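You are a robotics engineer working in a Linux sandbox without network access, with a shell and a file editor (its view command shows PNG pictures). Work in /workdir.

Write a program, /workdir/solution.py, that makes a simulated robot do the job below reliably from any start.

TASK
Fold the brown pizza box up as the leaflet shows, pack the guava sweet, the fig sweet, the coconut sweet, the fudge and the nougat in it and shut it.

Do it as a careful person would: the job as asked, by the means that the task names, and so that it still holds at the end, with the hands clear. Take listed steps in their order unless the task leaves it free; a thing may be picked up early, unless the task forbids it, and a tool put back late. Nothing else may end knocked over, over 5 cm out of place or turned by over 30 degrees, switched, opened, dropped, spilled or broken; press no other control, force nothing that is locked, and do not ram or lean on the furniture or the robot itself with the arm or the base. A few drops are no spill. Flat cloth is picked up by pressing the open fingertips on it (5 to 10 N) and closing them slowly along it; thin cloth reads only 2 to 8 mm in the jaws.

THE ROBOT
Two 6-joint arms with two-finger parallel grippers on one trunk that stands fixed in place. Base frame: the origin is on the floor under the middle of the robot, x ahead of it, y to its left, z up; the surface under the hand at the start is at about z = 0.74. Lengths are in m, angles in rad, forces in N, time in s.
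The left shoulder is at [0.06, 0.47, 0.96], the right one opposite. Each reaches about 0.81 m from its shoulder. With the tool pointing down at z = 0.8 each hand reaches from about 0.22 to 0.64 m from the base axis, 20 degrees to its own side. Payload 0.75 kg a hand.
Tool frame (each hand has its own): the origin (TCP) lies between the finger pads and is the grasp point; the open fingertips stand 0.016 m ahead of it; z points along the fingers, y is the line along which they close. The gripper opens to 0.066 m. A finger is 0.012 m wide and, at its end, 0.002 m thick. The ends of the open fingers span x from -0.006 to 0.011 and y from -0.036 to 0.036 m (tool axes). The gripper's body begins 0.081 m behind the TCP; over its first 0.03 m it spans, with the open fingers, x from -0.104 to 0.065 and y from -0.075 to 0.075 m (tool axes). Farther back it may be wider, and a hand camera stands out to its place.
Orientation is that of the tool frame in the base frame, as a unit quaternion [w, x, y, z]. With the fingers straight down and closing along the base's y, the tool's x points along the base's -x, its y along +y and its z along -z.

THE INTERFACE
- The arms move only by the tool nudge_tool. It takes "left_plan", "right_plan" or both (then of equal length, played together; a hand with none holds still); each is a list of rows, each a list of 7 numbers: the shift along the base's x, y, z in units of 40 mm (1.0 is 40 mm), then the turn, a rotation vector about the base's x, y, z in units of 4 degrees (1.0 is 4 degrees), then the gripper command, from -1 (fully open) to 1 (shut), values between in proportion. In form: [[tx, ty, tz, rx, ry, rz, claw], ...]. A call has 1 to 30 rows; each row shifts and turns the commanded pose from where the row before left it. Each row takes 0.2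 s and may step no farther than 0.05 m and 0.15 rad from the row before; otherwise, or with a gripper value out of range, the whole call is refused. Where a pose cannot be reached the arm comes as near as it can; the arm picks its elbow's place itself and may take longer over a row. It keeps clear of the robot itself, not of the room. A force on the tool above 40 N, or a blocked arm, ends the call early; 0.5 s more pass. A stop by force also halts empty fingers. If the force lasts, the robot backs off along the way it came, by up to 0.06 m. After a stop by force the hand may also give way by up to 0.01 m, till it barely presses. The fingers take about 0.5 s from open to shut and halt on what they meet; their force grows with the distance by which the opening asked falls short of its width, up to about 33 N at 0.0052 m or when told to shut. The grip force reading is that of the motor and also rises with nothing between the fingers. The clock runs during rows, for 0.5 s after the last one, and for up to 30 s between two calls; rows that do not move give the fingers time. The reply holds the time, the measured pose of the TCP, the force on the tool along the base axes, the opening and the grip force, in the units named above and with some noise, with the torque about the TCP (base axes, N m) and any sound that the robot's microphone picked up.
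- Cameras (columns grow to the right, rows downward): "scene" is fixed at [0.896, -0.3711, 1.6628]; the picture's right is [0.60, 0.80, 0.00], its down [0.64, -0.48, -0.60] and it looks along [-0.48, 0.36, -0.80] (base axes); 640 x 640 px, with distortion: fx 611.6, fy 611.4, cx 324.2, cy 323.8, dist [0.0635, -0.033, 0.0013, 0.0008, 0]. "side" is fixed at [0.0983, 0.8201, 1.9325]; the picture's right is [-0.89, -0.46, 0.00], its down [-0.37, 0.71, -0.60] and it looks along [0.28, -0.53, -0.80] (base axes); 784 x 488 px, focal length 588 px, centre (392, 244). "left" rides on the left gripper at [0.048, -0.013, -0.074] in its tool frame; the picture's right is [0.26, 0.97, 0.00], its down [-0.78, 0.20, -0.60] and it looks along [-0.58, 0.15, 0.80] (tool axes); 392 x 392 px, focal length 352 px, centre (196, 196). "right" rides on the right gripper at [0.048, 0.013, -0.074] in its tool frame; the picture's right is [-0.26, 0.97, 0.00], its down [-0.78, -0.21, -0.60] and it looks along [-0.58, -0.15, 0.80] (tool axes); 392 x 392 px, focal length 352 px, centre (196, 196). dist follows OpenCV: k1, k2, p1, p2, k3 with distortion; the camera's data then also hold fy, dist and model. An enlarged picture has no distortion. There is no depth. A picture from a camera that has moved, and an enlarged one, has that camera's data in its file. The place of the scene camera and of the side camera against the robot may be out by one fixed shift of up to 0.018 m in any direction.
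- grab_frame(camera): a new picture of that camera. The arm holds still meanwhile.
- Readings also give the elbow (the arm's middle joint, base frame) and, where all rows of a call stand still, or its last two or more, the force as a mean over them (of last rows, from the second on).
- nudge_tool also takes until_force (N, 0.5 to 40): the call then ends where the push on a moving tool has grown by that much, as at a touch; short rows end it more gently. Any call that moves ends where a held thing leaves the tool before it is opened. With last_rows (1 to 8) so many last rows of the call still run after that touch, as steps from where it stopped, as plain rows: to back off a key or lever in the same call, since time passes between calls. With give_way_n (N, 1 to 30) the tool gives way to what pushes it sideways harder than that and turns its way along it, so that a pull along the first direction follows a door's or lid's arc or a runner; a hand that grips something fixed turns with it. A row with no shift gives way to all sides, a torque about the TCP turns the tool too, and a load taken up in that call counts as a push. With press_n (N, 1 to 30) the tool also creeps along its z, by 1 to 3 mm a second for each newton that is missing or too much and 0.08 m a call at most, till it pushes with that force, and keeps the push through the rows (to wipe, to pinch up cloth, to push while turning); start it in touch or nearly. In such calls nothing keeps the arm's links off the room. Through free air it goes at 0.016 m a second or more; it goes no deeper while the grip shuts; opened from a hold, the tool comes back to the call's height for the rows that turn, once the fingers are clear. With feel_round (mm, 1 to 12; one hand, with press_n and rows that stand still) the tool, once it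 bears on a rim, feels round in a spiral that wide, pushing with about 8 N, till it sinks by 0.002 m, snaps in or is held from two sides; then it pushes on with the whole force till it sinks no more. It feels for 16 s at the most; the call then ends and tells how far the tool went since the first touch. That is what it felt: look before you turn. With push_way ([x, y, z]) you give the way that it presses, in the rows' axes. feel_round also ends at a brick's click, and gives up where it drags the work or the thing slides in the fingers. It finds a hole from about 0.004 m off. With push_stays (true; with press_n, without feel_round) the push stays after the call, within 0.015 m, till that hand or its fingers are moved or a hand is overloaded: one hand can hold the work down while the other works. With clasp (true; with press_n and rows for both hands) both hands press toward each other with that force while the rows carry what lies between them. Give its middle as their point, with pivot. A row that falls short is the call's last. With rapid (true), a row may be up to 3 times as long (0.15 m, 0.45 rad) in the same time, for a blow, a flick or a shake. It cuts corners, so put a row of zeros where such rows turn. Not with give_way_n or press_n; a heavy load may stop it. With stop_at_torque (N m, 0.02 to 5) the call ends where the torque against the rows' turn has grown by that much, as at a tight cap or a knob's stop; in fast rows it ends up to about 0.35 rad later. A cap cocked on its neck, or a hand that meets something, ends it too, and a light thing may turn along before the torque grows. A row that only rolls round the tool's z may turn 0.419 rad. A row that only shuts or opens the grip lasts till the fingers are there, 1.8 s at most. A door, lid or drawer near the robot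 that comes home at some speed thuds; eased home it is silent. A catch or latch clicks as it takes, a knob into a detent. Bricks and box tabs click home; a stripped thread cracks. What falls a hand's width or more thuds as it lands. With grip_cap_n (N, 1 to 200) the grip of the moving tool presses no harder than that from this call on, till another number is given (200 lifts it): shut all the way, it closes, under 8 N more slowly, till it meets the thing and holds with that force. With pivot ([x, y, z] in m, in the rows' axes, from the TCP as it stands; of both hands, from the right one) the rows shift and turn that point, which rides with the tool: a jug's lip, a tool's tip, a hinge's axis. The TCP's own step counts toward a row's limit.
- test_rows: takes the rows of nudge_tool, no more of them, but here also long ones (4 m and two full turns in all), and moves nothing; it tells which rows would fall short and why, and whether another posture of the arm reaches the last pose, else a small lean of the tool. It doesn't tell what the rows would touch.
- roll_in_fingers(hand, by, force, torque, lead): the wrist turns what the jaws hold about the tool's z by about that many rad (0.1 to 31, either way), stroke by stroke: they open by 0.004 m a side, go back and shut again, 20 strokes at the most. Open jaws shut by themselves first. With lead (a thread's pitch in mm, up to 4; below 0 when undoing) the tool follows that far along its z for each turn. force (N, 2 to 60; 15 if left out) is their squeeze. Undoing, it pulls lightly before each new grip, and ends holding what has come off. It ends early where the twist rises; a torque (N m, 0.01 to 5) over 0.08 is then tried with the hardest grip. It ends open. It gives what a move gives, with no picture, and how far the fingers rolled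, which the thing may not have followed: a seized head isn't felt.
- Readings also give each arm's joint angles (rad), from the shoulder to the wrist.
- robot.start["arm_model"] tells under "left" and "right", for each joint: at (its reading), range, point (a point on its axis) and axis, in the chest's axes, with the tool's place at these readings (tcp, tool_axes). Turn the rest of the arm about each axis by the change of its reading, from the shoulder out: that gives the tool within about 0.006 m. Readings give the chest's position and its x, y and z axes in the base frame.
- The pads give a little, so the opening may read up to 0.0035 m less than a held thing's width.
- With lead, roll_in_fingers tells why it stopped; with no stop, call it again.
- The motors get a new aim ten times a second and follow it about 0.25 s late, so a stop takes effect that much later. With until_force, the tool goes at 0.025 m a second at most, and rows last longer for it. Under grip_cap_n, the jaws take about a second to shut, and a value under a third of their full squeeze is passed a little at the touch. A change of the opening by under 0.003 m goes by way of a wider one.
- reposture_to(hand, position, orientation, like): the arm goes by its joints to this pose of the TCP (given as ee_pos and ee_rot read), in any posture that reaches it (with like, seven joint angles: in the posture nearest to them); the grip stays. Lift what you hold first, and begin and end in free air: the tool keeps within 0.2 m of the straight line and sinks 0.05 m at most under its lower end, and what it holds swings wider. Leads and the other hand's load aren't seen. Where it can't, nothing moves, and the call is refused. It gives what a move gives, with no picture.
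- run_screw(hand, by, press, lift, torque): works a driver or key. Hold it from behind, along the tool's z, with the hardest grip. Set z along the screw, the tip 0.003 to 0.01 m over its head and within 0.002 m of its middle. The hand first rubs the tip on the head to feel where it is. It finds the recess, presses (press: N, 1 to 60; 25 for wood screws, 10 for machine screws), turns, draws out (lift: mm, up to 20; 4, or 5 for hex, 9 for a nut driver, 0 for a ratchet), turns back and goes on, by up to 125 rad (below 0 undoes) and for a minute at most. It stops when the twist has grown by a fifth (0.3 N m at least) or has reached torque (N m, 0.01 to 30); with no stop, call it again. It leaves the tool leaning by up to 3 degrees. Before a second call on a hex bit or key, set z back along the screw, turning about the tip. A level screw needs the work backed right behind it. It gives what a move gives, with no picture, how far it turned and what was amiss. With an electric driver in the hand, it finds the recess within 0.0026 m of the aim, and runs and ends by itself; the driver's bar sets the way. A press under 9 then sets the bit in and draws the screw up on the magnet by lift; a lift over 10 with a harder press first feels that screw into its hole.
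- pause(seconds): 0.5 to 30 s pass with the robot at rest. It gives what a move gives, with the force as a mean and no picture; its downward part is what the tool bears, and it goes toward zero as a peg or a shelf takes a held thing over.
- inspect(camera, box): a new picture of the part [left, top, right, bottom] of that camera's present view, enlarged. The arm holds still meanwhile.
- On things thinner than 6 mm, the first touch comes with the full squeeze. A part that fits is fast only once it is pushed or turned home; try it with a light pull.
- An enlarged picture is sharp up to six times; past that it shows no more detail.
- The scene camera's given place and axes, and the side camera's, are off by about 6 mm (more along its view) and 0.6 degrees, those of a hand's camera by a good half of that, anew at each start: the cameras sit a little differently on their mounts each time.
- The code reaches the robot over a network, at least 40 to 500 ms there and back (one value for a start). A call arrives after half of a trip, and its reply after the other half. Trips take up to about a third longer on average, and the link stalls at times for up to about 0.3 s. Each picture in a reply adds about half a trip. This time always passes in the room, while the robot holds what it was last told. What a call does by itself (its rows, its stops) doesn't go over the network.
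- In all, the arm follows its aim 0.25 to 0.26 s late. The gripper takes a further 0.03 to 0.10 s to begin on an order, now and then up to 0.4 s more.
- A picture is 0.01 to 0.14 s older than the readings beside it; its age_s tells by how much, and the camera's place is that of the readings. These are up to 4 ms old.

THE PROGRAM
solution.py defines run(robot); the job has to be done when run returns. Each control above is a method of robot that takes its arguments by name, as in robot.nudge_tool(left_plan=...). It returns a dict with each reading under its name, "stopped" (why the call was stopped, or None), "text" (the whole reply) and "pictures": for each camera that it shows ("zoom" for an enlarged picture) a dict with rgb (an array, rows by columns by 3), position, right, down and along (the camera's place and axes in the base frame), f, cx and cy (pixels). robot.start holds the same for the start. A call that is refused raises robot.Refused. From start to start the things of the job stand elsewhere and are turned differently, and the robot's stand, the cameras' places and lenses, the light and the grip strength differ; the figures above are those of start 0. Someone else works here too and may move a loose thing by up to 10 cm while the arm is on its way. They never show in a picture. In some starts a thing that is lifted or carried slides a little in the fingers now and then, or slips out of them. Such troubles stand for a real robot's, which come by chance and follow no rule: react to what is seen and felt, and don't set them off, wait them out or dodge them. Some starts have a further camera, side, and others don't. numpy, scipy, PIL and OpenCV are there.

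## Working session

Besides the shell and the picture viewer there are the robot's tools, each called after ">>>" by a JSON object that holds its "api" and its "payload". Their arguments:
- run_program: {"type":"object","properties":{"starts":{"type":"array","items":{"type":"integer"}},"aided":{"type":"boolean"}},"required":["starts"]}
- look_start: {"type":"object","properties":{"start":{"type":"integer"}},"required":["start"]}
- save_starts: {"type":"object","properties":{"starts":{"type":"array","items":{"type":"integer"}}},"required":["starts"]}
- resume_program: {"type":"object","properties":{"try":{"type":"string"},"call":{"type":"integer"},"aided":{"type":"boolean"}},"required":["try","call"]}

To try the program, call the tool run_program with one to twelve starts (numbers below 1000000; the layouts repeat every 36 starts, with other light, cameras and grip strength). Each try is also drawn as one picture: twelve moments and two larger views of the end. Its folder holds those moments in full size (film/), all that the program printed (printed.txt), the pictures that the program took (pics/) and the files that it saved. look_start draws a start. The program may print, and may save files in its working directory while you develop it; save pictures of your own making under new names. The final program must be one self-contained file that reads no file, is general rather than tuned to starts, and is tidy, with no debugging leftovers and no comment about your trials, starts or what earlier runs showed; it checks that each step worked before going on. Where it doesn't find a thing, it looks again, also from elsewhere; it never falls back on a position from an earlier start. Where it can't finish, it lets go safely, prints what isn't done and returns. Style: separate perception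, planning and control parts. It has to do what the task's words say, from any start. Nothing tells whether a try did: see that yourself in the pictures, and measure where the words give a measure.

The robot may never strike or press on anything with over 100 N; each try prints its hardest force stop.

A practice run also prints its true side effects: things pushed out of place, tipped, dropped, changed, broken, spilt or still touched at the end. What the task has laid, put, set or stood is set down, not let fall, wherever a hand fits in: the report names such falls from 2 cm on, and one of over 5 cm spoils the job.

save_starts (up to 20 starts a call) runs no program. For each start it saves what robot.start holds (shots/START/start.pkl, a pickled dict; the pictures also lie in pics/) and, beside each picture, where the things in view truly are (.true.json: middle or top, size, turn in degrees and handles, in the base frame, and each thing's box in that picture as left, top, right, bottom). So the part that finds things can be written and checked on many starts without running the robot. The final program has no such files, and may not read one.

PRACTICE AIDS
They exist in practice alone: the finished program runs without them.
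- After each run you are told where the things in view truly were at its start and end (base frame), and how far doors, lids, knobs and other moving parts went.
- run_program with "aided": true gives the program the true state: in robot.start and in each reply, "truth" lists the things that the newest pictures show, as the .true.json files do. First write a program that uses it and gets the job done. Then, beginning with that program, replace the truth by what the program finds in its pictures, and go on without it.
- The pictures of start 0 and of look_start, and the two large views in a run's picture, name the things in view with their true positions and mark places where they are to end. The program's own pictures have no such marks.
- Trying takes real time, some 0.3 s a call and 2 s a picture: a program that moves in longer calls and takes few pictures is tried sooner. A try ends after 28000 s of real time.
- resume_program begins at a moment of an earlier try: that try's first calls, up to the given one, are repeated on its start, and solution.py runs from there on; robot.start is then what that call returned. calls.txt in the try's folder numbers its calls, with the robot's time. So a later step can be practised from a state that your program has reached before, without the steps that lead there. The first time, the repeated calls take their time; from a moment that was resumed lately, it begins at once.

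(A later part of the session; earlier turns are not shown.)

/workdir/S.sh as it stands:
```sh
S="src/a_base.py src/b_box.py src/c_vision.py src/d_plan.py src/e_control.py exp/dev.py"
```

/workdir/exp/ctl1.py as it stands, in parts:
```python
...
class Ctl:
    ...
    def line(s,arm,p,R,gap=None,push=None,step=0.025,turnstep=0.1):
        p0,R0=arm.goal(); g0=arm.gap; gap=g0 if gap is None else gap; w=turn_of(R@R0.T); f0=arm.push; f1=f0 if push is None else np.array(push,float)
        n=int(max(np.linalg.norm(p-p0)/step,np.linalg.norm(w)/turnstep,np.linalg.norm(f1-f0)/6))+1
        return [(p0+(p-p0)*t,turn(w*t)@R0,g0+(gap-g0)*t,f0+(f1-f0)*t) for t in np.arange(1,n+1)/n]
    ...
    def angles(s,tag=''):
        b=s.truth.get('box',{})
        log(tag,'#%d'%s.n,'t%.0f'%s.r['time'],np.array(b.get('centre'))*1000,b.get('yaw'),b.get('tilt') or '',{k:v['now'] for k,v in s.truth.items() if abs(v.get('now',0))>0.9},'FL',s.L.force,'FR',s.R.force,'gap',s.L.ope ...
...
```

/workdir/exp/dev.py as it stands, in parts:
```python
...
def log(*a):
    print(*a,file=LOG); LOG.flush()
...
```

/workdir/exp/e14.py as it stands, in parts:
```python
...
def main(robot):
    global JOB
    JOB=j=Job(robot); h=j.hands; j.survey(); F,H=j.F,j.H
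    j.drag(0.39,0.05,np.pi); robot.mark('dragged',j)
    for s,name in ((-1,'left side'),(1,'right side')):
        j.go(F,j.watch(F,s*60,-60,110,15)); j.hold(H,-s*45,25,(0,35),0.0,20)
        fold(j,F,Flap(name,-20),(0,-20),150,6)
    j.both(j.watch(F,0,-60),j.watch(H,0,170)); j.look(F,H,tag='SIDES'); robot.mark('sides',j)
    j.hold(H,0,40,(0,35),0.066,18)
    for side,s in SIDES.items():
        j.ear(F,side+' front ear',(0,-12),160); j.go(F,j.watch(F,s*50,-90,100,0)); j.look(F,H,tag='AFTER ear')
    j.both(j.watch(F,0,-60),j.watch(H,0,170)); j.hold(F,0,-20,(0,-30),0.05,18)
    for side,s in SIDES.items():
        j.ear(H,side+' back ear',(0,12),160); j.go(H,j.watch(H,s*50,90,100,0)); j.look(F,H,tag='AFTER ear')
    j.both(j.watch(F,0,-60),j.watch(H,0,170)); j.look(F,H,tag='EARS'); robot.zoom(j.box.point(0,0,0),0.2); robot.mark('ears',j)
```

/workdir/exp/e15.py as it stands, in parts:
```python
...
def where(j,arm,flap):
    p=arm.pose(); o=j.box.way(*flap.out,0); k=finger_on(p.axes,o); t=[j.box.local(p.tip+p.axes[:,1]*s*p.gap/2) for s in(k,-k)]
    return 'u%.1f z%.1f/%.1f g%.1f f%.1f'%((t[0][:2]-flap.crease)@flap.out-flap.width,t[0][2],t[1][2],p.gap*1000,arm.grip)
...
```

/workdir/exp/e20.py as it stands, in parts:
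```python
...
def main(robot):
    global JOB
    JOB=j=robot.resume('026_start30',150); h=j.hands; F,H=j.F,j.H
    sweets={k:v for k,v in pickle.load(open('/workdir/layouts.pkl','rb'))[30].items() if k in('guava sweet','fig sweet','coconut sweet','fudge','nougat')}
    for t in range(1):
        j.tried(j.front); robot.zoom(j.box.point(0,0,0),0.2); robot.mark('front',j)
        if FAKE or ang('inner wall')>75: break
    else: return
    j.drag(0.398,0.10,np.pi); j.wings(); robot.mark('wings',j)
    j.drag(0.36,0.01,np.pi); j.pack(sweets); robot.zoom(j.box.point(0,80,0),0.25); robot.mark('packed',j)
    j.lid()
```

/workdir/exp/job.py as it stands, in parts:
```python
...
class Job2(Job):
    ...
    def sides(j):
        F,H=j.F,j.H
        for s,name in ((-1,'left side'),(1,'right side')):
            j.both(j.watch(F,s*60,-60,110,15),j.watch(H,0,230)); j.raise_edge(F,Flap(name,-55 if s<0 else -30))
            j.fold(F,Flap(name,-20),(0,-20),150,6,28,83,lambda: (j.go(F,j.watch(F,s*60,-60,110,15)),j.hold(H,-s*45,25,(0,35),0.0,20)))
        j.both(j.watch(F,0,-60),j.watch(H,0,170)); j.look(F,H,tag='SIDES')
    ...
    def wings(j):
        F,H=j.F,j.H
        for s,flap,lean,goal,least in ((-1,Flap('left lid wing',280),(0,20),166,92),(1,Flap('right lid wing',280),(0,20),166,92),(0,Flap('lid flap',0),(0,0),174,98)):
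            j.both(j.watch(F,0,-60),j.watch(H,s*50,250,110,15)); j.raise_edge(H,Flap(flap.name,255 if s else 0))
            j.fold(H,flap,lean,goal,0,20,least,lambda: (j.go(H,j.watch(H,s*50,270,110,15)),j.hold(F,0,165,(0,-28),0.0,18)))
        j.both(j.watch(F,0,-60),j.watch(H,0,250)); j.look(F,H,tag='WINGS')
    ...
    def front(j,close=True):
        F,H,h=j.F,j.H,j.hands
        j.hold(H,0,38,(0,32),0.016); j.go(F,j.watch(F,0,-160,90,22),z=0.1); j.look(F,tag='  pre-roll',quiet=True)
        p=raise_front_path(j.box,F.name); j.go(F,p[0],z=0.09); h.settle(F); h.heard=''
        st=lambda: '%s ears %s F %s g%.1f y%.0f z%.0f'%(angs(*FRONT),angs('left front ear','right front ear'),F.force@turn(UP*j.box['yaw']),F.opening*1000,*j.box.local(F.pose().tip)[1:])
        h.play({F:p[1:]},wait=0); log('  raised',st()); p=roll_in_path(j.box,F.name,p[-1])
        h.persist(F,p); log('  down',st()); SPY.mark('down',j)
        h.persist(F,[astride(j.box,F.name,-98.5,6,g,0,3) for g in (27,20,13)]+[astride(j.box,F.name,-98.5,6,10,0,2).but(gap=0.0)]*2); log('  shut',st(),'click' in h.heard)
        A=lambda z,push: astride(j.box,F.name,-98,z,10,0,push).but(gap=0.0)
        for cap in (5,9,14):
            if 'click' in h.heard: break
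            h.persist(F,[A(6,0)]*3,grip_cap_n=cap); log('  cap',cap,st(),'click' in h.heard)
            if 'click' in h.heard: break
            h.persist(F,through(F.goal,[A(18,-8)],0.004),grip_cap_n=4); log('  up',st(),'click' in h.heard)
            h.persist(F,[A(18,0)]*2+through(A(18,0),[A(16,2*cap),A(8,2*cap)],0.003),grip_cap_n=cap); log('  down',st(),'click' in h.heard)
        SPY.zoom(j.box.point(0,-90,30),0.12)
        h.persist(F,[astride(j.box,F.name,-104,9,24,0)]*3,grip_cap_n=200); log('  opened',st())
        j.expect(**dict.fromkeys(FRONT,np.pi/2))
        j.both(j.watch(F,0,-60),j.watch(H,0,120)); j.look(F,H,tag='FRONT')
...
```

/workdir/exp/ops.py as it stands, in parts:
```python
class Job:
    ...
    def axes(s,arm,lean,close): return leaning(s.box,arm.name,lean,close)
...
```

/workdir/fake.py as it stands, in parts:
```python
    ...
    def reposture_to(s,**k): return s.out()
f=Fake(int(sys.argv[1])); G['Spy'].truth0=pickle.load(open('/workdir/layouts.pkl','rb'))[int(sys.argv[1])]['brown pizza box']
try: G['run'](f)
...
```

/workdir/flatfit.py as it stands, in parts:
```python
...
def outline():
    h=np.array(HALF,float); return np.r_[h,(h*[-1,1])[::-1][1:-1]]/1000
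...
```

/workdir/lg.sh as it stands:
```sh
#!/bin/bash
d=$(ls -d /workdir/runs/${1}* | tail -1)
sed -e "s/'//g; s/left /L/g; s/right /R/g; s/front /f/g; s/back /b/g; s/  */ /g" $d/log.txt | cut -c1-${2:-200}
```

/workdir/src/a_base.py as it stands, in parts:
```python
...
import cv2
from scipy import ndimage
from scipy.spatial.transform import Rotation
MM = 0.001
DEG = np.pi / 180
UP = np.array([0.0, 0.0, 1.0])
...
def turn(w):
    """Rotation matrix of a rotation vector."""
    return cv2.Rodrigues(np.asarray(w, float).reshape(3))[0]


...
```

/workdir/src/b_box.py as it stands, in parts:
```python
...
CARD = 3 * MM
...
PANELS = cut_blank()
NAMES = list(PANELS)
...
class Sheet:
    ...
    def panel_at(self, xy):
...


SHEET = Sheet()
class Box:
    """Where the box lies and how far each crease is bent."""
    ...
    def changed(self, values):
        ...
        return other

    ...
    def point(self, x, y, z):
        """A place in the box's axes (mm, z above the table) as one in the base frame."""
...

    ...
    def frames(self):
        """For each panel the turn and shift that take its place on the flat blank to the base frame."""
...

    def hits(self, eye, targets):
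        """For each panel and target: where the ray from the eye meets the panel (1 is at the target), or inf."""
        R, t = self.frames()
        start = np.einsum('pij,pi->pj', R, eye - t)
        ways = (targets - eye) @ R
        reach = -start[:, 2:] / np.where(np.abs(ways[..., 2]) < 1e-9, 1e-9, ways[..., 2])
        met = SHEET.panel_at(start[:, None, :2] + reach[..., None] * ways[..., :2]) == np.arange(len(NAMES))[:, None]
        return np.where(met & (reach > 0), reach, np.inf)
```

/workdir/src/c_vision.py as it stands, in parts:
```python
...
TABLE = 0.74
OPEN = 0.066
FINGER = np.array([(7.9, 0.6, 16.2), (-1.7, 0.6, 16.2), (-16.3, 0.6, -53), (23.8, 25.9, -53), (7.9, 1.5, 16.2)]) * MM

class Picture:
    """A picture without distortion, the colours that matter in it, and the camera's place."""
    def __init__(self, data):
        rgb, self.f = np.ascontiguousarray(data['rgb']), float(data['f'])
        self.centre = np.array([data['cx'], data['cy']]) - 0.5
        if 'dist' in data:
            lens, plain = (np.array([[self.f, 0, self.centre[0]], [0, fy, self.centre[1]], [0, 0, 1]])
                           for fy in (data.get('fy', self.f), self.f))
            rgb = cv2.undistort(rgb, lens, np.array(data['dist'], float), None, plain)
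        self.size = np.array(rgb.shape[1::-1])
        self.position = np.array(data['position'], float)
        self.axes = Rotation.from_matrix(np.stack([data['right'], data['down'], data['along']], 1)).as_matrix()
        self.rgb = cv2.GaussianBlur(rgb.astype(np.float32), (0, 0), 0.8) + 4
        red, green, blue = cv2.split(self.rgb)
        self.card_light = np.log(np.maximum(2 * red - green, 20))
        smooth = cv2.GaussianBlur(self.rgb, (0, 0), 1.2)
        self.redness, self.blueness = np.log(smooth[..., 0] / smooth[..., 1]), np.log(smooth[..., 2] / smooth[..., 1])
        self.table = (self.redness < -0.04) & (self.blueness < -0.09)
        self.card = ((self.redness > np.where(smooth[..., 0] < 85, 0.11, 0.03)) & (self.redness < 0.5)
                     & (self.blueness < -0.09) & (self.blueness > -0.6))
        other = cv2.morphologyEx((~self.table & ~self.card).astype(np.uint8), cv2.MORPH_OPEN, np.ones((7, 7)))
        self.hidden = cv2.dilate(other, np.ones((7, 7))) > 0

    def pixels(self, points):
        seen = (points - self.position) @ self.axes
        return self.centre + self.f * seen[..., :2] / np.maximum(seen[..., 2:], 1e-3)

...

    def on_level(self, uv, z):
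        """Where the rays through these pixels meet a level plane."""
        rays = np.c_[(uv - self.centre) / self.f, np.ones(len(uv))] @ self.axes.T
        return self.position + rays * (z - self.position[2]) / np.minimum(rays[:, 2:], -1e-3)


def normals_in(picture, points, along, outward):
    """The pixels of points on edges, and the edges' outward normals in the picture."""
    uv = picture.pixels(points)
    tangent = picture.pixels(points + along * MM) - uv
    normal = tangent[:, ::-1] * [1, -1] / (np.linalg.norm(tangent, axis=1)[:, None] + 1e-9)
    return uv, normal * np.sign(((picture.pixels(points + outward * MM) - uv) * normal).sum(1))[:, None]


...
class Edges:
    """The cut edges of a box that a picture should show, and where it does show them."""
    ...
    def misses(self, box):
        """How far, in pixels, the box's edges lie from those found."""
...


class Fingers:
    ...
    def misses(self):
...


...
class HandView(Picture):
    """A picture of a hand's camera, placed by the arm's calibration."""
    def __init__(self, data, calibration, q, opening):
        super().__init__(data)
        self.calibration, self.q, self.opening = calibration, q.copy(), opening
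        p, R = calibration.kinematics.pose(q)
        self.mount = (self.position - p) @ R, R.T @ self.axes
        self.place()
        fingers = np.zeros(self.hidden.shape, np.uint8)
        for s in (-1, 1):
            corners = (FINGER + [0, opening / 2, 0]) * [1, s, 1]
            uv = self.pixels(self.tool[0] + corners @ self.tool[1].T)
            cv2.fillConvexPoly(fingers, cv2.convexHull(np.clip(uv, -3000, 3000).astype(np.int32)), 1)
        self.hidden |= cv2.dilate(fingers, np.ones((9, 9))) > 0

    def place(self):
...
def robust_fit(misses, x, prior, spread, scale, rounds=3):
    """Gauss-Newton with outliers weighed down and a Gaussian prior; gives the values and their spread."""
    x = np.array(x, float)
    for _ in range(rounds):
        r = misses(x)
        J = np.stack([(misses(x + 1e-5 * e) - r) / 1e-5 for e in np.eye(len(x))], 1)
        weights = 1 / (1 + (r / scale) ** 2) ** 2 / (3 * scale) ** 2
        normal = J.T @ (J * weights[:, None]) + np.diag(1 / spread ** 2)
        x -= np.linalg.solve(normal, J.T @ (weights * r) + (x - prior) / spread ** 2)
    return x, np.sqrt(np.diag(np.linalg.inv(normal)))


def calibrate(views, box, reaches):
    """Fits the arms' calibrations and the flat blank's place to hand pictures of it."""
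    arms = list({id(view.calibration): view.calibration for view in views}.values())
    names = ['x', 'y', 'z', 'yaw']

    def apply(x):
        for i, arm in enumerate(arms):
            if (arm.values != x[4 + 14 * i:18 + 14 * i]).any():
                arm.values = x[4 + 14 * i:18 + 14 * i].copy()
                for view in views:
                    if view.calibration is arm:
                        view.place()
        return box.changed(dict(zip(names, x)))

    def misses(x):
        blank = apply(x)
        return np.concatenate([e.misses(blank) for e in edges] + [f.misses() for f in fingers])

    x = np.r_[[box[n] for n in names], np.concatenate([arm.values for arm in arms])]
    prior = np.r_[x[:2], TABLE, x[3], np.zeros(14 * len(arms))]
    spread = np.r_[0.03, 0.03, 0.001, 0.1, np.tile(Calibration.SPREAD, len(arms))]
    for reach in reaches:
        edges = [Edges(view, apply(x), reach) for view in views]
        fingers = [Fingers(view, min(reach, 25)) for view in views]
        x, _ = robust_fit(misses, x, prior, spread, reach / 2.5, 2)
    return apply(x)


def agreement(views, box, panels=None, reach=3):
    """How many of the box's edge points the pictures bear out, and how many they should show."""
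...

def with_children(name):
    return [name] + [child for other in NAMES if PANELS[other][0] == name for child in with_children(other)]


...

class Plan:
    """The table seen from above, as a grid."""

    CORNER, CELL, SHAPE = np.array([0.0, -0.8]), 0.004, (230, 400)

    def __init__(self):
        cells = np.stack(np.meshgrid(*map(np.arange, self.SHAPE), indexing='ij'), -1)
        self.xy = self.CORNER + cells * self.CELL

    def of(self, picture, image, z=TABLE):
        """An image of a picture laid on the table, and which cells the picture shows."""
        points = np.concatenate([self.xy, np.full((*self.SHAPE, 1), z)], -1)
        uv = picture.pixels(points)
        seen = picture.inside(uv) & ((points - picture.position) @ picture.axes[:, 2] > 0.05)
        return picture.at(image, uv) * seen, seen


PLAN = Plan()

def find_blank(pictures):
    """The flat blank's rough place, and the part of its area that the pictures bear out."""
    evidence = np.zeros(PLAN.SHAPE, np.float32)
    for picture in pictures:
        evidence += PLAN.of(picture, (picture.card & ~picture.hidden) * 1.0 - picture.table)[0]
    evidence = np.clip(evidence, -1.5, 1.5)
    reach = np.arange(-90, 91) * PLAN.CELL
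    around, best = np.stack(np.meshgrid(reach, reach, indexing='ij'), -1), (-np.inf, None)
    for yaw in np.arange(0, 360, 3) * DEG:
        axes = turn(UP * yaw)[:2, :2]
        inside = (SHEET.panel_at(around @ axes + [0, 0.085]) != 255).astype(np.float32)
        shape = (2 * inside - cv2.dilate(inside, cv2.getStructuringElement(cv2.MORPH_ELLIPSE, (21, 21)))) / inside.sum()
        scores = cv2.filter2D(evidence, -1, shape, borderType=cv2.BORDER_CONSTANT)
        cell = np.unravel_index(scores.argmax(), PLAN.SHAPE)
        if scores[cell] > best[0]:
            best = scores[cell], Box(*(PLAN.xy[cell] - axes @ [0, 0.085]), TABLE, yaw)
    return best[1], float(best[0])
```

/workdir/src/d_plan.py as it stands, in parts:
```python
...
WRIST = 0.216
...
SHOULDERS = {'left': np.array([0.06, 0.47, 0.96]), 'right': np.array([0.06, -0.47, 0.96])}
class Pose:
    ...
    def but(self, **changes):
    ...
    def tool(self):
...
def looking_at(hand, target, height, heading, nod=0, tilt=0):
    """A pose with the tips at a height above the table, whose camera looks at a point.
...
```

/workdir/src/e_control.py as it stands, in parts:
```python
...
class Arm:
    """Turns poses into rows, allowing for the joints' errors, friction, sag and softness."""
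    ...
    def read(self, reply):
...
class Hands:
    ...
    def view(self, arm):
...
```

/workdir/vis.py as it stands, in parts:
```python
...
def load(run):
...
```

View /workdir/v/a.png

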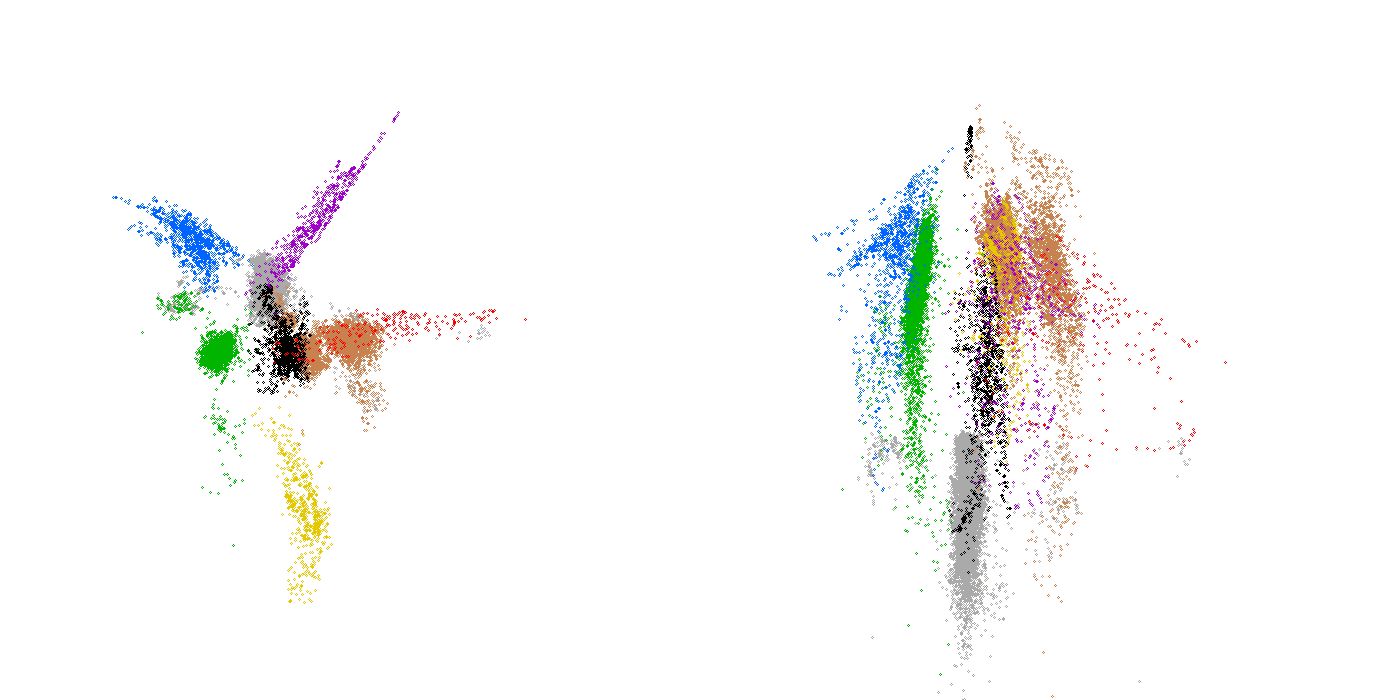

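```bash
cd /workdir; python3 - <<'E'
s=open('src/c_vision.py').read()
a=s.index('def with_children'); b=s.index('class Plan:')
s=s[:a]+'''def with_children(*names):
    return [panel for name in names for panel in [name] + with_children(*(n for n in NAMES if PANELS[n][0] == name))]


def support(views, box, panels=None):
    """How well the pictures bear out these panels' edges; those that should show and do not count against it."""
    edges = [Edges(view, box, 4, panels) for view in views]
    return sum((e.spacing * (np.minimum(e.strength / 0.25, 1) * e.found * (1 - (e.offset / 5) ** 2) - 0.25)).sum() for e in edges)


def track(views, box, spreads, reaches, panels=None):
    """Fits the named values of the box to the pictures."""
    names = list(spreads)
    x = prior = np.array([box[n] for n in names])
    for reach in reaches:
        edges = [Edges(view, box.changed(dict(zip(names, x))), reach, panels) for view in views]
        x = robust_fit(lambda x: np.concatenate([e.misses(box.changed(dict(zip(names, x)))) for e in edges]),
                       x, prior, np.array(list(spreads.values())), reach / 2.5, 2)
    return box.changed(dict(zip(names, x)))


'''+s[b:]
s=s.replace("    return x, np.sqrt(np.diag(np.linalg.inv(normal)))","    return x").replace("; gives the values and their spread.",".").replace("x, _ = robust_fit(misses","x = robust_fit(misses")
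a=s.index('def find_blank')
s=s[:a]+'''def find_box(pictures, box, turns):
    """The rough place of a box that is folded like this one and turned from it by one of these angles."""
    evidence = [PLAN.of(picture, (picture.card & ~picture.hidden) * 1.0 - picture.table)[0] for picture in pictures]
    middle, reach = box.point(0, 85, 0), np.arange(-45, 46) * 2 * PLAN.CELL
    around = middle + np.stack(np.meshgrid(reach, reach, [0], indexing='ij'), -1).reshape(-1, 3)
    margin, best = cv2.getStructuringElement(cv2.MORPH_ELLIPSE, (21, 21)), (-np.inf, None)
    for yaw in box['yaw'] + turns:
        corner = middle - turn(UP * yaw) @ [0, 0.085, 0]
        turned, scores = box.changed(dict(x=corner[0], y=corner[1], yaw=yaw)), 0
        for picture, image in zip(pictures, evidence):
            inside = np.isfinite(turned.hits(picture.position, around).min(0)).reshape(91, 91).astype(np.float32)
            inside = cv2.resize(inside, (181, 181))
            scores += cv2.filter2D(image, -1, 2 * inside - cv2.dilate(inside, margin), borderType=cv2.BORDER_CONSTANT)
        cell = np.unravel_index(scores.argmax(), PLAN.SHAPE)
        if scores[cell] > best[0]:
            x, y = corner[:2] + PLAN.xy[cell] - middle[:2]
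            best = scores[cell], turned.changed(dict(x=x, y=y))
    return best[1]


def share(views, box, panels=None):
    found, expected = agreement(views, box, panels)
    return found / (expected + 10)


def locate(views, box, panels, wide):
    """The box where the pictures show these panels; a wide search also finds it if it has been pushed away."""
    def fitted(start):
        return track(views, start, dict(x=0.01, y=0.01, yaw=0.06), (30, 20, 12, 7, 4, 3), panels)

    best = fitted(box)
    if wide or share(views, best, panels) < 0.5:
        starts = [box.changed({name: box[name] + s * step}) for name, step in (('x', 0.012), ('y', 0.012), ('yaw', 0.07)) for s in (-1, 1)]
        starts += [find_box(views, box, np.arange(-45, 46, 3) * DEG)] if wide else []
        best = max([best] + [fitted(start) for start in starts], key=lambda each: agreement(views, each, panels)[0])
    return best


def measure(views, box, choices, wide=False):
    """The box as the pictures show it. Each of the choices lists the ways in which some creases may now stand."""
    loose = with_children(*(name for ways in choices for name in ways[0]))
    box = locate(views, box, [name for name in NAMES if name not in loose], wide)
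    for ways in choices:
        states = [box] + [box.changed(way) for way in ways]
        box = max(states, key=lambda state: support(views, state, with_children(*ways[0])))
    free = {name: 2 * DEG for ways in choices for name in ways[0]}
    return track(views, box, dict(x=0.003, y=0.003, yaw=0.02, **free), (6, 4, 3))


def angles_of(name, low, high, step=2):
    return [{name: degrees * DEG} for degrees in np.arange(low, high + 1, step)]
'''
open('src/c_vision.py','w').write(s)
E
cat > /tmp/t.py <<'E'
exec(open('/workdir/vis.py').read())
r=np.random.default_rng(1)
S=['left side','right side']; E=[a+b for a in('left ','right ') for b in('back ear','front ear')]; W=['left lid wing','right lid wing','lid flap']
for run in ('026_start0','026_start24','026_start30','031_start30'):
    L=load(run); print(run)
    for s in L:
        if len(s['views'])<2: continue
        b=s['box']; t=time.time(); names=[n for n in S+E+W if abs(b[n])>.05]
        p=b.changed(dict(x=b['x']+r.uniform(-.06,.06),y=b['y']+r.uniform(-.06,.06),yaw=b['yaw']+r.uniform(-.3,.3),**{n:b[n]+r.normal()*.1 for n in names}))
        m=measure(s['views'],p,[],True); t=time.time()-t
        m=measure(s['views'],m,[angles_of(n,-50 if 'ear' in n else 0,112) for n in names])
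        T=s['truth']['box']
        print(s['n'],s['tag'][:9],(np.r_[m['x'],m['y']]-T['centre'][:2])*1000,'%.1f'%((m['yaw']/DEG-T['yaw']+180)%360-180),' '.join('%.0f%+.0f'%(b[n]/DEG,(m[n]-b[n])/DEG) for n in names),'%.2f (%.2f)'%(share(s['views'],m),share(s['views'],b)),'%.1fs'%t)
E
python3 /tmp/t.py; ./lg.sh 026_start24 110 | head -22
```

```text
026_start0
33 after dra [ 1.7 -5.7] -1.2  0.84 (0.84) 0.9s
77 SIDES [ 1.  -5.2] -0.6 91-2 86-3 -37-0 -37+2 -13-1 -13-0 0.80 (0.73) 0.9s
83 after dra [ 1.2 -4.5] -0.9 91-2 86-2 -37-2 -37-2 -13-1 -13-0 0.79 (0.71) 1.0s
104 EARS [ 1.2 -4.3] -0.6 82-2 74-2 89-5 -37-4 90-4 -13+1 0.79 (0.75) 0.9s
137 EARS [ 0.9 -4.4] -0.5 92-2 86-2 89-7 88-6 90-2 89-1 0.71 (0.64) 0.9s
173 FRONT [ 1.7 -4.1] -1.0 92-1 86-2 89-7 88+4 90-2 89+3 0.68 (0.62) 0.9s
026_start24
33 after dra [-2.5  1.6] 0.0  0.81 (0.17) 0.9s
115 SIDES [-2.   2.7] 0.2 92-2 87-3 -39-3 -38-1 -16+0 -16+0 0.71 (0.68) 1.0s
121 after dra [-1.6  1.9] 0.8 92-2 87-3 -39-1 -38+0 -16-1 -16-2 0.76 (0.67) 1.0s
141 EARS [-2.1  2.5] 0.9 82-1 74-3 89-3 -38-1 87-2 -16-2 0.72 (0.70) 1.0s
174 EARS [-1.8  2.1] 0.9 92-1 87-3 89-1 89+5 86+3 89+3 0.67 (0.60) 1.0s
208 regained [-16.3   9.8] -0.2 92-38 87+14 88-1 89-23 86+6 89-13 0.38 (0.05) 1.0s
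026_start30
33 after dra [-6.2  5.1] 0.5  0.86 (0.86) 0.9s
77 SIDES [-5.6  6.2] 1.4 92-2 87-1 -39+1 -39+135 -17-3 -17+0 0.76 (0.75) 1.0s
83 after dra [-5.9  5.1] 1.4 92-2 87-1 -39-1 -39+135 -17-3 -17+0 0.79 (0.79) 1.0s
103 EARS [-5.8  6.1] 1.4 83-1 75-1 87-9 -39-1 86-0 -17+1 0.78 (0.77) 1.0s
137 EARS [-6.2  5.9] 0.6 92-1 88-2 87-5 90-0 86+4 89-0 0.70 (0.72) 0.9s
173 FRONT [-5.9  4.6] 1.4 92-1 90-3 87-6 90+0 86+8 89-3 0.68 (0.54) 0.9s
031_start30
169 FRONT [-7.3  4.2] 0.9 92-3 90+0 87-5 90-48 86+6 90-78 0.65 (0.57) 0.9s
176 after dra [-7.5  4.3] 1.5 92-2 90-1 87-7 90-44 86+6 90-66 0.67 (0.59) 1.0s
262 WINGS [-6.7  3.9] 1.1 91-1 89-1 87-5 90+14 86+4 90-74 101-2 13-2 101+7 0.63 (0.50) 1.0s
268 after dra [-6.5  3.4] 1.3 91-2 89-1 87-6 90-38 86+4 90-72 101-2 13+1 101+6 0.65 (0.51) 0.9s
322 PACKED [-6.3  3.4] 0.9 91-2 89-1 87+5 90+18 84+0 90-22 101-1 13+1 101+8 0.67 (0.53) 1.0s
TEXT #2 taken
coarse 0.4224612757113505 0.06735433625226214 159.0 1.6775957345962524
CALIBRATED 425.3 69.4 739.6 156.7 agree 2134/2561 #27 t34 [428. 67. 741.] 156.0 {} F [-0.4 0.6 -0.9] [ 0.2 -1.
[0.2 0.3 0.3 0.2 0.3 0.3 0.3 0.4 0.2 0.2 0.3 0.3 0.5 0.6 0.2 0.2 0.4 0.3]
after drag moved -1.3 2.2 -2.2 agree 87/507 | #33 t54 [410. 49. 742.] 171.0 {} F [-0.5 -0.5 -0.5] [ 3.5 2. -0.
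MARK dragged 33
 pre moved -1.6 -0.0 0.3 agree 3/55 |
 post moved 3.3 0.7 0.6 agree 6/96 |
PINCH Lside g0.0 LOST SET -0
 pre moved 0.0 -0.0 0.1 agree 5/59 |
 post moved 1.0 0.5 -0.1 agree 5/99 |
PINCH Lside g55.0 | g53.8 F16,19 a3 | g53.4 F13,20 a13 | g25.0 F-2,23 a3 SET 3
 pre moved 0.1 -0.0 -0.0 agree 2/61 |
 post moved 2.7 0.0 0.5 agree 6/98 |
PINCH Lside g57.3 | g56.6 F8,18 a6 | g56.2 F16,20 a16 | g54.2 F11,22 a39 SET 14
 pre-bend moved 2.8 -1.1 0.2 agree 8/140 |
 bent moved 1.7 -2.5 -0.2 agree 14/105 |
BENT Lside goal 150 top 159.6 F [6.1 0.5 8.8] SET 92.0
 pre moved 0.0 0.0 0.0 agree 0/59 |
 post moved 0.0 0.0 0.0 agree 0/97 |
PINCH Rside g58.5 | g47.6 F7,22 a-0 LOST SET 0
 pre moved 0.0 0.0 0.0 agree 0/63 |
```

```bash
cd /workdir; cat > /tmp/t.py <<'E'
exec(open('/workdir/vis.py').read())
st=pickle.load(open('/workdir/shots/0/start.pkl','rb')); a=Arm('left',st); d=dict(st['pictures']['left']); d['rgb']=np.full_like(d['rgb'],0)+np.array([100,140,100],np.uint8)
v=HandView(d,a.calibration,a.q,OPEN); C=[]
R=(PLAN.xy[...,0]>.2)&(PLAN.xy[...,0]<.78)&(PLAN.xy[...,1]>0.05)&(PLAN.xy[...,1]<.62)&(np.linalg.norm(PLAN.xy-[.06,.47],axis=-1)>.16)
for x in(.30,.36,.42):
  for y in(.14,.24,.34,.44,.52):
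    for h in(-30,-15,0,15,30,50,70):
      for nod in(-10,0,15,30,40):
        p=looking_at('left',np.array([0,0,TABLE]),0.27,h,nod); p=p.but(tip=[x,y,p.tip[2]]); q,m=a.kinematics.reach(*p.tool()); w=np.linalg.norm(p.tip-p.axes[:,2]*WRIST-SHOULDERS['left'])
        if m>1e-3 or not .34<w<.56 or (np.minimum(q-a.kinematics.limits[:,0],a.kinematics.limits[:,1]-q)<.15).any(): continue
        v.q=q; v.place(); vis=PLAN.of(v,~v.hidden,.752)[0]>.5; vis&=np.linalg.norm(PLAN.xy-v.position[:2],axis=-1)<.45
        C.append(((x,y,h,nod),(cv2.erode(vis.astype(np.uint8),cv2.getStructuringElement(2,(15,15)))>0)[R]))
M=np.array([c[1] for c in C]); print(len(C)); r=np.random.default_rng(0)
for n in(3,4):
    best=(0,)
    for t in range(15):
        S=list(r.choice(len(C),n))
        for it in range(3*n):
            i=it%n; o=M[S[:i]+S[i+1:]].any(0); S[i]=int((M[:,~o]).sum(1).argmax())
        best=max(best,(M[S].any(0).mean(),sorted(C[i][0] for i in S)))
    print(best)
print(a.kinematics.limits)
E
python3 /tmp/t.py
```

```text
424
(np.float64(0.8201698721077809), [(0.3, 0.14, 0, 15), (0.3, 0.44, 50, 30), (0.42, 0.52, 15, 15)])
(np.float64(0.9249731523967588), [(0.3, 0.14, 15, 30), (0.3, 0.44, 70, 40), (0.42, 0.34, 30, 15), (0.42, 0.52, 15, 15)])
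[[-3.1  3.1]
 [-1.8  1.2]
 [ 0.   3.1]
 [-3.1  3.1]
 [-1.8  2.2]
 [-3.1  3.1]]
```

```bash
cd /workdir; python3 - <<'E'
s=open('src/c_vision.py').read()
s=s.replace("""        self.hidden = cv2.dilate(other, np.ones((7, 7))) > 0
""","""        self.hidden = cv2.dilate(other, np.ones((7, 7))) > 0
        self.fingers = np.zeros(self.hidden.shape, bool)
        tint = np.dstack([self.redness, self.blueness, np.log(smooth.mean(2))])
        self.tint = tint - (np.median(tint[self.table], 0) if self.table.mean() > 0.02 else TABLE_TINT)
""")
s=s.replace("OPEN = 0.066\n","TABLE_TINT = np.array([-0.19, -0.22, 4.8])\nOPEN = 0.066\n")
s=s.replace("""        fingers = np.zeros(self.hidden.shape, np.uint8)
        for s in (-1, 1):
            corners = (FINGER + [0, opening / 2, 0]) * [1, s, 1]
            uv = self.pixels(self.tool[0] + corners @ self.tool[1].T)
            cv2.fillConvexPoly(fingers, cv2.convexHull(np.clip(uv, -3000, 3000).astype(np.int32)), 1)
        self.hidden |= cv2.dilate(fingers, np.ones((9, 9))) > 0
""","""        p, R = self.tool
        self.fingers = self.covered([p + (FINGER + [0, opening / 2, 0]) * [1, s, 1] @ R.T for s in (-1, 1)], 4)
        self.hidden |= self.fingers
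""")
a=s.index("    def on_level"); b=s.index("def normals_in")
s=s[:a]+'''    def outline(self, corners):
        return cv2.convexHull(np.clip(self.pixels(corners), -3000, 3000).astype(np.float32))[:, 0]

    def covered(self, bodies, margin):
        """The pixels in which these convex bodies show, with a margin."""
        mask = np.zeros(self.hidden.shape, np.uint8)
        for corners in bodies:
            cv2.fillConvexPoly(mask, np.round(self.outline(corners)).astype(np.int32), 1)
        return cv2.dilate(mask, np.ones((2 * margin + 1,) * 2)) > 0


'''+s[b:]
s=s.replace("""    return sum((e.spacing * (np.minimum(e.strength / 0.25, 1) * e.found * (1 - (e.offset / 5) ** 2) - 0.25)).sum() for e in edges)
""","""    lines = sum((e.spacing * (np.minimum(e.strength / 0.25, 1) * e.found * (1 - (e.offset / 5) ** 2) - 0.25)).sum() for e in edges)
    return lines + sum((view.covered(box.sheets(), 0) & ~view.hidden) .ravel() @ (view.card * 1.0 - view.table).ravel() for view in views) / 100
""").replace(") .ravel()",").ravel()")
s+='''

# size in mm; the ranges of redness, blueness and brightness against the table's
SWEETS = {'guava sweet': ((58, 38, 26), (0.58, 9), (-0.1, 0.3), (-9, 9)),
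          'fig sweet': ((50, 40, 28), (0.22, 9), (0.33, 9), (-9, 9)),
          'coconut sweet': ((54, 36, 22), (-9, 0.05), (0.25, 9), (-9, 9)),
          'fudge': ((56, 36, 24), (0.15, 9), (-9, -0.35), (-9, 9)),
          'nougat': ((60, 32, 24), (0.13, 0.38), (-0.18, 0.12), (-9, -0.15))}
CUBE = np.array([(x, y, z) for x in (-0.5, 0.5) for y in (-0.5, 0.5) for z in (0, 1)])


class Sweet:
    """A sweet as it lies: the middle of its foot, its turn, and its length, width and height."""

    def __init__(self, name, foot, yaw, size):
        self.name, self.foot, self.yaw, self.size = name, np.array(foot, float), yaw, np.array(size, float)
        self.axes = turn(UP * yaw)

    def moved(self, foot, yaw):
        return Sweet(self.name, foot, yaw, self.size)

    def corners(self):
        return self.foot + CUBE * self.size @ self.axes.T

    def distances(self, points):
        """How far these points lie outside it; inside they count below zero."""
        beyond = np.abs((points - self.foot - UP * self.size[2] / 2) @ self.axes) - self.size / 2
        return np.linalg.norm(np.maximum(beyond, 0), axis=-1) + np.minimum(beyond.max(-1), 0)


class SweetImage:
    """Which pixels of a picture speak for one of the sweets, and which against it."""

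    def __init__(self, picture, name, box):
        def coloured(name):
            low, high = np.array(SWEETS[name][1:]).T
            return ((picture.tint > low) & (picture.tint < high)).all(2)

        self.picture, on_box = picture, picture.covered(box.sheets(), 3)
        self.own = coloured(name) & ~picture.fingers
        if name == 'nougat':
            self.own &= ~on_box | (picture.tint[..., 2] < -0.6)
        own = cv2.morphologyEx(self.own.astype(np.uint8), cv2.MORPH_CLOSE, np.ones((7, 7))) > 0
        others = np.any([coloured(other) for other in SWEETS if other not in (name, 'nougat')], 0)
        ground = (np.abs(picture.tint[..., :2]) < 0.1).all(2) | (on_box & picture.card)
        weights = np.select([picture.fingers, own, ground, others], [0, 1, -1, -0.2], 0.4)
        self.sums = [np.cumsum(image, 1, dtype=np.float32) - image / 2 for image in (weights, own * 1.0, ~picture.fingers * 1.0)]

    def within(self, sweet, count=1):
        """Sums over a sweet's outline (of the weights, of its colour, of what is in sight), and the outline's area."""
        corners = self.picture.outline(sweet.corners())
        sides = np.roll(corners, -1, 0) - corners
        uv = corners[:, None] + sides[:, None] * np.linspace(0.025, 0.975, 20)[:, None]
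        rise = sides[:, 1:] / 20 * (np.abs(uv[..., 1] - self.picture.size[1] / 2) < self.picture.size[1] / 2)
        return [(self.picture.at(image, uv) * rise).sum() for image in self.sums[:count]], cv2.contourArea(corners) + 1


def fit_sweet(images, start):
    """The sweet where it best fills what the pictures show of it, and how well it does, from -1 to 1."""
    def at(x):
        return start.moved(start.foot + [x[0] * MM, x[1] * MM, 0], x[2] * 2 * DEG)

    def cost(x):
        return -sum(image.within(at(x))[0][0] for image in images)

    def search(x):
        return optimize.minimize(cost, x, method='Nelder-Mead', options=dict(
            initial_simplex=np.r_[[x], x + 6 * np.eye(3)], xatol=0.1, fatol=np.inf))

    turns = sorted((np.array([0, 0, half]) for half in np.arange(0, 90, 15.0)), key=cost)
    sweet = at(search(min((search(x) for x in turns[:3]), key=lambda result: result.fun).x).x)
    sums, areas = zip(*(image.within(sweet, 3) for image in images))
    filled, coloured, shown = np.sum(sums, 0)
    wider = Sweet(sweet.name, sweet.foot, sweet.yaw, sweet.size + [0.012, 0.012, 0.005])
    around, _, shown_around = np.sum([image.within(wider, 3)[0] for image in images], 0) - [filled, coloured, shown]
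    if max(each[2] / area for each, area in zip(sums, areas)) < 0.6 or coloured < 0.2 * shown:
        return sweet, -1.0
    return sweet, (filled / shown - around / max(shown_around, 1)) / 2


def find_sweet(pictures, name, box, near=None):
    """A sweet as these pictures show it, or None. With `near`, only the table within 0.16 m of that place is searched."""
    images, total, count = [SweetImage(picture, name, box) for picture in pictures], 0, 0.5
    for image in images:
        own, seen = PLAN.of(image.picture, image.own, TABLE + 0.018)
        total, count = total + own, count + seen * (PLAN.of(image.picture, image.picture.fingers, TABLE + 0.018)[0] < 0.5)
    evidence = cv2.blur(total / count, (8, 8)) - cv2.blur(total / count, (25, 25))
    evidence *= PLAN.within_reach if near is None else np.linalg.norm(PLAN.xy - near[:2], axis=2) < 0.16
    size, fits = np.array(SWEETS[name][0]) * MM, []
    for _ in range(3):
        cell = np.unravel_index(evidence.argmax(), PLAN.SHAPE)
        if evidence[cell] < 0.05:
            break
        foot = np.r_[PLAN.xy[cell], TABLE]
        foot[2] += CARD * (SHEET.panel_at(box.local(foot)[:2] * MM) == 0)
        showing = [image for image in images if image.picture.inside(image.picture.pixels(foot), -20)]
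        for order, doubt in (((0, 1, 2), 0), ((0, 2, 1), 0.06), ((1, 2, 0), 0.08)):
            sweet, quality = fit_sweet(showing, Sweet(name, foot, 0, size[list(order)]))
            fits.append((quality - doubt, sweet))
            if quality > 0.85:
                return sweet
        evidence *= np.linalg.norm(PLAN.xy - foot[:2], axis=2) > 0.05
    quality, sweet = max(fits, key=lambda fit: fit[0], default=(-1, None))
    return sweet if quality > 0.45 else None


class Ground:
    """Where the table is free, and how far each place is from the things that stand on it beyond the box."""

    def __init__(self, pictures, box, sweets):
        free = np.any([PLAN.of(picture, picture.table & ~picture.fingers)[0] > 0.9 for picture in pictures], 0)
        places = np.dstack([PLAN.xy, np.full(PLAN.SHAPE, TABLE)])
        known = (SHEET.panel_at(box.local(places)[..., :2] * MM) != 255) | np.any([s.distances(places) < 0.004 for s in sweets], 0)
        taken = cv2.morphologyEx((~free & ~known).astype(np.uint8), cv2.MORPH_OPEN, cv2.getStructuringElement(cv2.MORPH_ELLIPSE, (13, 13)))
        self.room = ndimage.distance_transform_edt(taken == 0) * PLAN.CELL
        self.headroom = ndimage.distance_transform_edt((taken == 0) | (PLAN.xy[..., 0] < 0.47)) * PLAN.CELL

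    @staticmethod
    def at(image, points):
        cells = np.clip(np.round((points[..., :2] - PLAN.CORNER) / PLAN.CELL), 0, np.array(PLAN.SHAPE) - 1).astype(int)
        return image[cells[..., 0], cells[..., 1]]
'''
s=s.replace("""        self.xy = self.CORNER + cells * self.CELL
""","""        self.xy = self.CORNER + cells * self.CELL
        self.within_reach = (self.xy[..., 0] > 0.17) & (np.hypot(self.xy[..., 0] - 0.06, np.abs(self.xy[..., 1]) - 0.4) < 0.8)
""")
open('src/c_vision.py','w').write(s)
s=open('src/b_box.py').read()
s=s.replace("    def hits(self",'''    def sheets(self):
        """The corners of each panel in the base frame."""
        return [np.pad(np.array(PANELS[name][3]) * MM, ((0, 0), (0, 1))) @ R.T + t for name, R, t in zip(NAMES, *self.frames())]

    def distances(self, points):
        """How far these points lie from the card, for those that face a panel."""
        R, t = self.frames()
        local = (points - t[:, None]) @ R
        facing = SHEET.panel_at(local[..., :2]) == np.arange(len(NAMES))[:, None]
        return np.where(facing, np.abs(local[..., 2]) - CARD / 2, np.inf).min(0)

    def hits(self''')
open('src/b_box.py','w').write(s)
E
sed -i 's/from scipy import ndimage/from scipy import ndimage, optimize/' src/a_base.py
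cat > /tmp/t.py <<'E'
exec(open('/workdir/vis.py').read())
L=pickle.load(open('/workdir/layouts.pkl','rb')); T=[]; ims=[]; t0=time.time(); E=[]
for i in range(36):
    st=pickle.load(open(f'/workdir/shots/{i}/start.pkl','rb')); b=L[i]['brown pizza box']; box=Box(*b['centre'][:2],TABLE,b['yaw']*DEG); P=[]
    for c in st['pictures']:
        if c in('left','right'): a=Arm(c,st); P.append(HandView(st['pictures'][c],a.calibration,a.q,OPEN))
        else: P.append(Picture(st['pictures'][c]))
        p=P[-1]; T.append(np.median(np.dstack([p.redness,p.blueness,np.log(p.rgb.mean(2))])[p.table],0))
        if c in('scene','side'):
          for n in SWEETS:
            s=find_sweet([p],n,box); t=L[i][n]
            if s is None: E.append((i,c,n[:3],'-'))
            else:
                e=np.linalg.norm(s.foot[:2]-t['centre'][:2])*1000; dy=(s.yaw/DEG-t['yaw']+90)%180-90
                if e>45 or abs(dy)>15 or s.size[2]>.03: E.append((i,c,n[:3],round(e),round(dy),round(s.size[2]*1000)))
    sw=[Sweet(n,[*L[i][n]['centre'][:2],TABLE],L[i][n]['yaw']*DEG,L[i][n]['size']) for n in SWEETS]; g=Ground(P,box,sw)
    im=np.dstack([(g.room>0)*200]*3).astype(np.uint8); im[(g.headroom==0)]=(0,0,160)
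    for s in sw: cv2.fillConvexPoly(im,cv2.convexHull(((s.corners()[:,:2]-PLAN.CORNER)/PLAN.CELL)[:,::-1].astype(np.int32)),(255,0,0))
    for c in box.sheets(): cv2.fillPoly(im,[((c[:,:2]-PLAN.CORNER)/PLAN.CELL)[:,::-1].astype(np.int32)],(100,160,220))
    im=np.ascontiguousarray(im[::-1,::-1][:,40:-40]); cv2.line(im,(0,230-140),(400,230-140),(0,200,0)); cv2.putText(im,str(i),(3,20),0,.7,(0,255,255),2); ims.append(im)
print((np.percentile(T,[5,50,95],axis=0)*100).round(),time.time()-t0); print(len(E),sum(e[3]=='-' for e in E),[e for e in E if e[3]!='-'])
cv2.imwrite('/workdir/v/a.png',np.vstack([np.hstack(ims[i:i+6]) for i in range(0,36,6)]))
E
python3 /tmp/t.py
```

```text
[[-22. -29. 460.]
 [-16. -23. 480.]
 [-12. -17. 498.]] 110.39358687400818
92 66 [(4, 'side', 'gua', 29, -2, 38), (6, 'side', 'gua', 36, 19, 38), (7, 'scene', 'nou', 27, 4, 32), (7, 'side', 'fig', 28, 49, 28), (7, 'side', 'nou', 18, 16, 24), (8, 'side', 'nou', 197, -27, 32), (10, 'scene', 'nou', 8, 0, 32), (14, 'side', 'gua', 17, -4, 38), (14, 'side', 'coc', 18, 2, 36), (16, 'side', 'gua', 24, 2, 38), (16, 'side', 'nou', 15, 31, 24), (17, 'side', 'gua', 41, 78, 58), (17, 'side', 'nou', 16, 0, 32), (19, 'side', 'nou', 6, 14, 32), (20, 'scene', 'fud', 7, 0, 36), (20, 'side', 'gua', 23, -4, 38), (22, 'side', 'nou', 7, 0, 32), (24, 'side', 'gua', 973, 10, 26), (26, 'side', 'gua', 22, -16, 38), (26, 'side', 'fig', 21, 5, 40), (29, 'side', 'nou', 15, 13, 60), (30, 'scene', 'fud', 50, 0, 24), (30, 'side', 'coc', 25, 0, 36), (32, 'scene', 'nou', 19, 0, 32), (33, 'scene', 'gua', 13, 16, 38), (33, 'scene', 'fig', 17, -79, 50)]
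```

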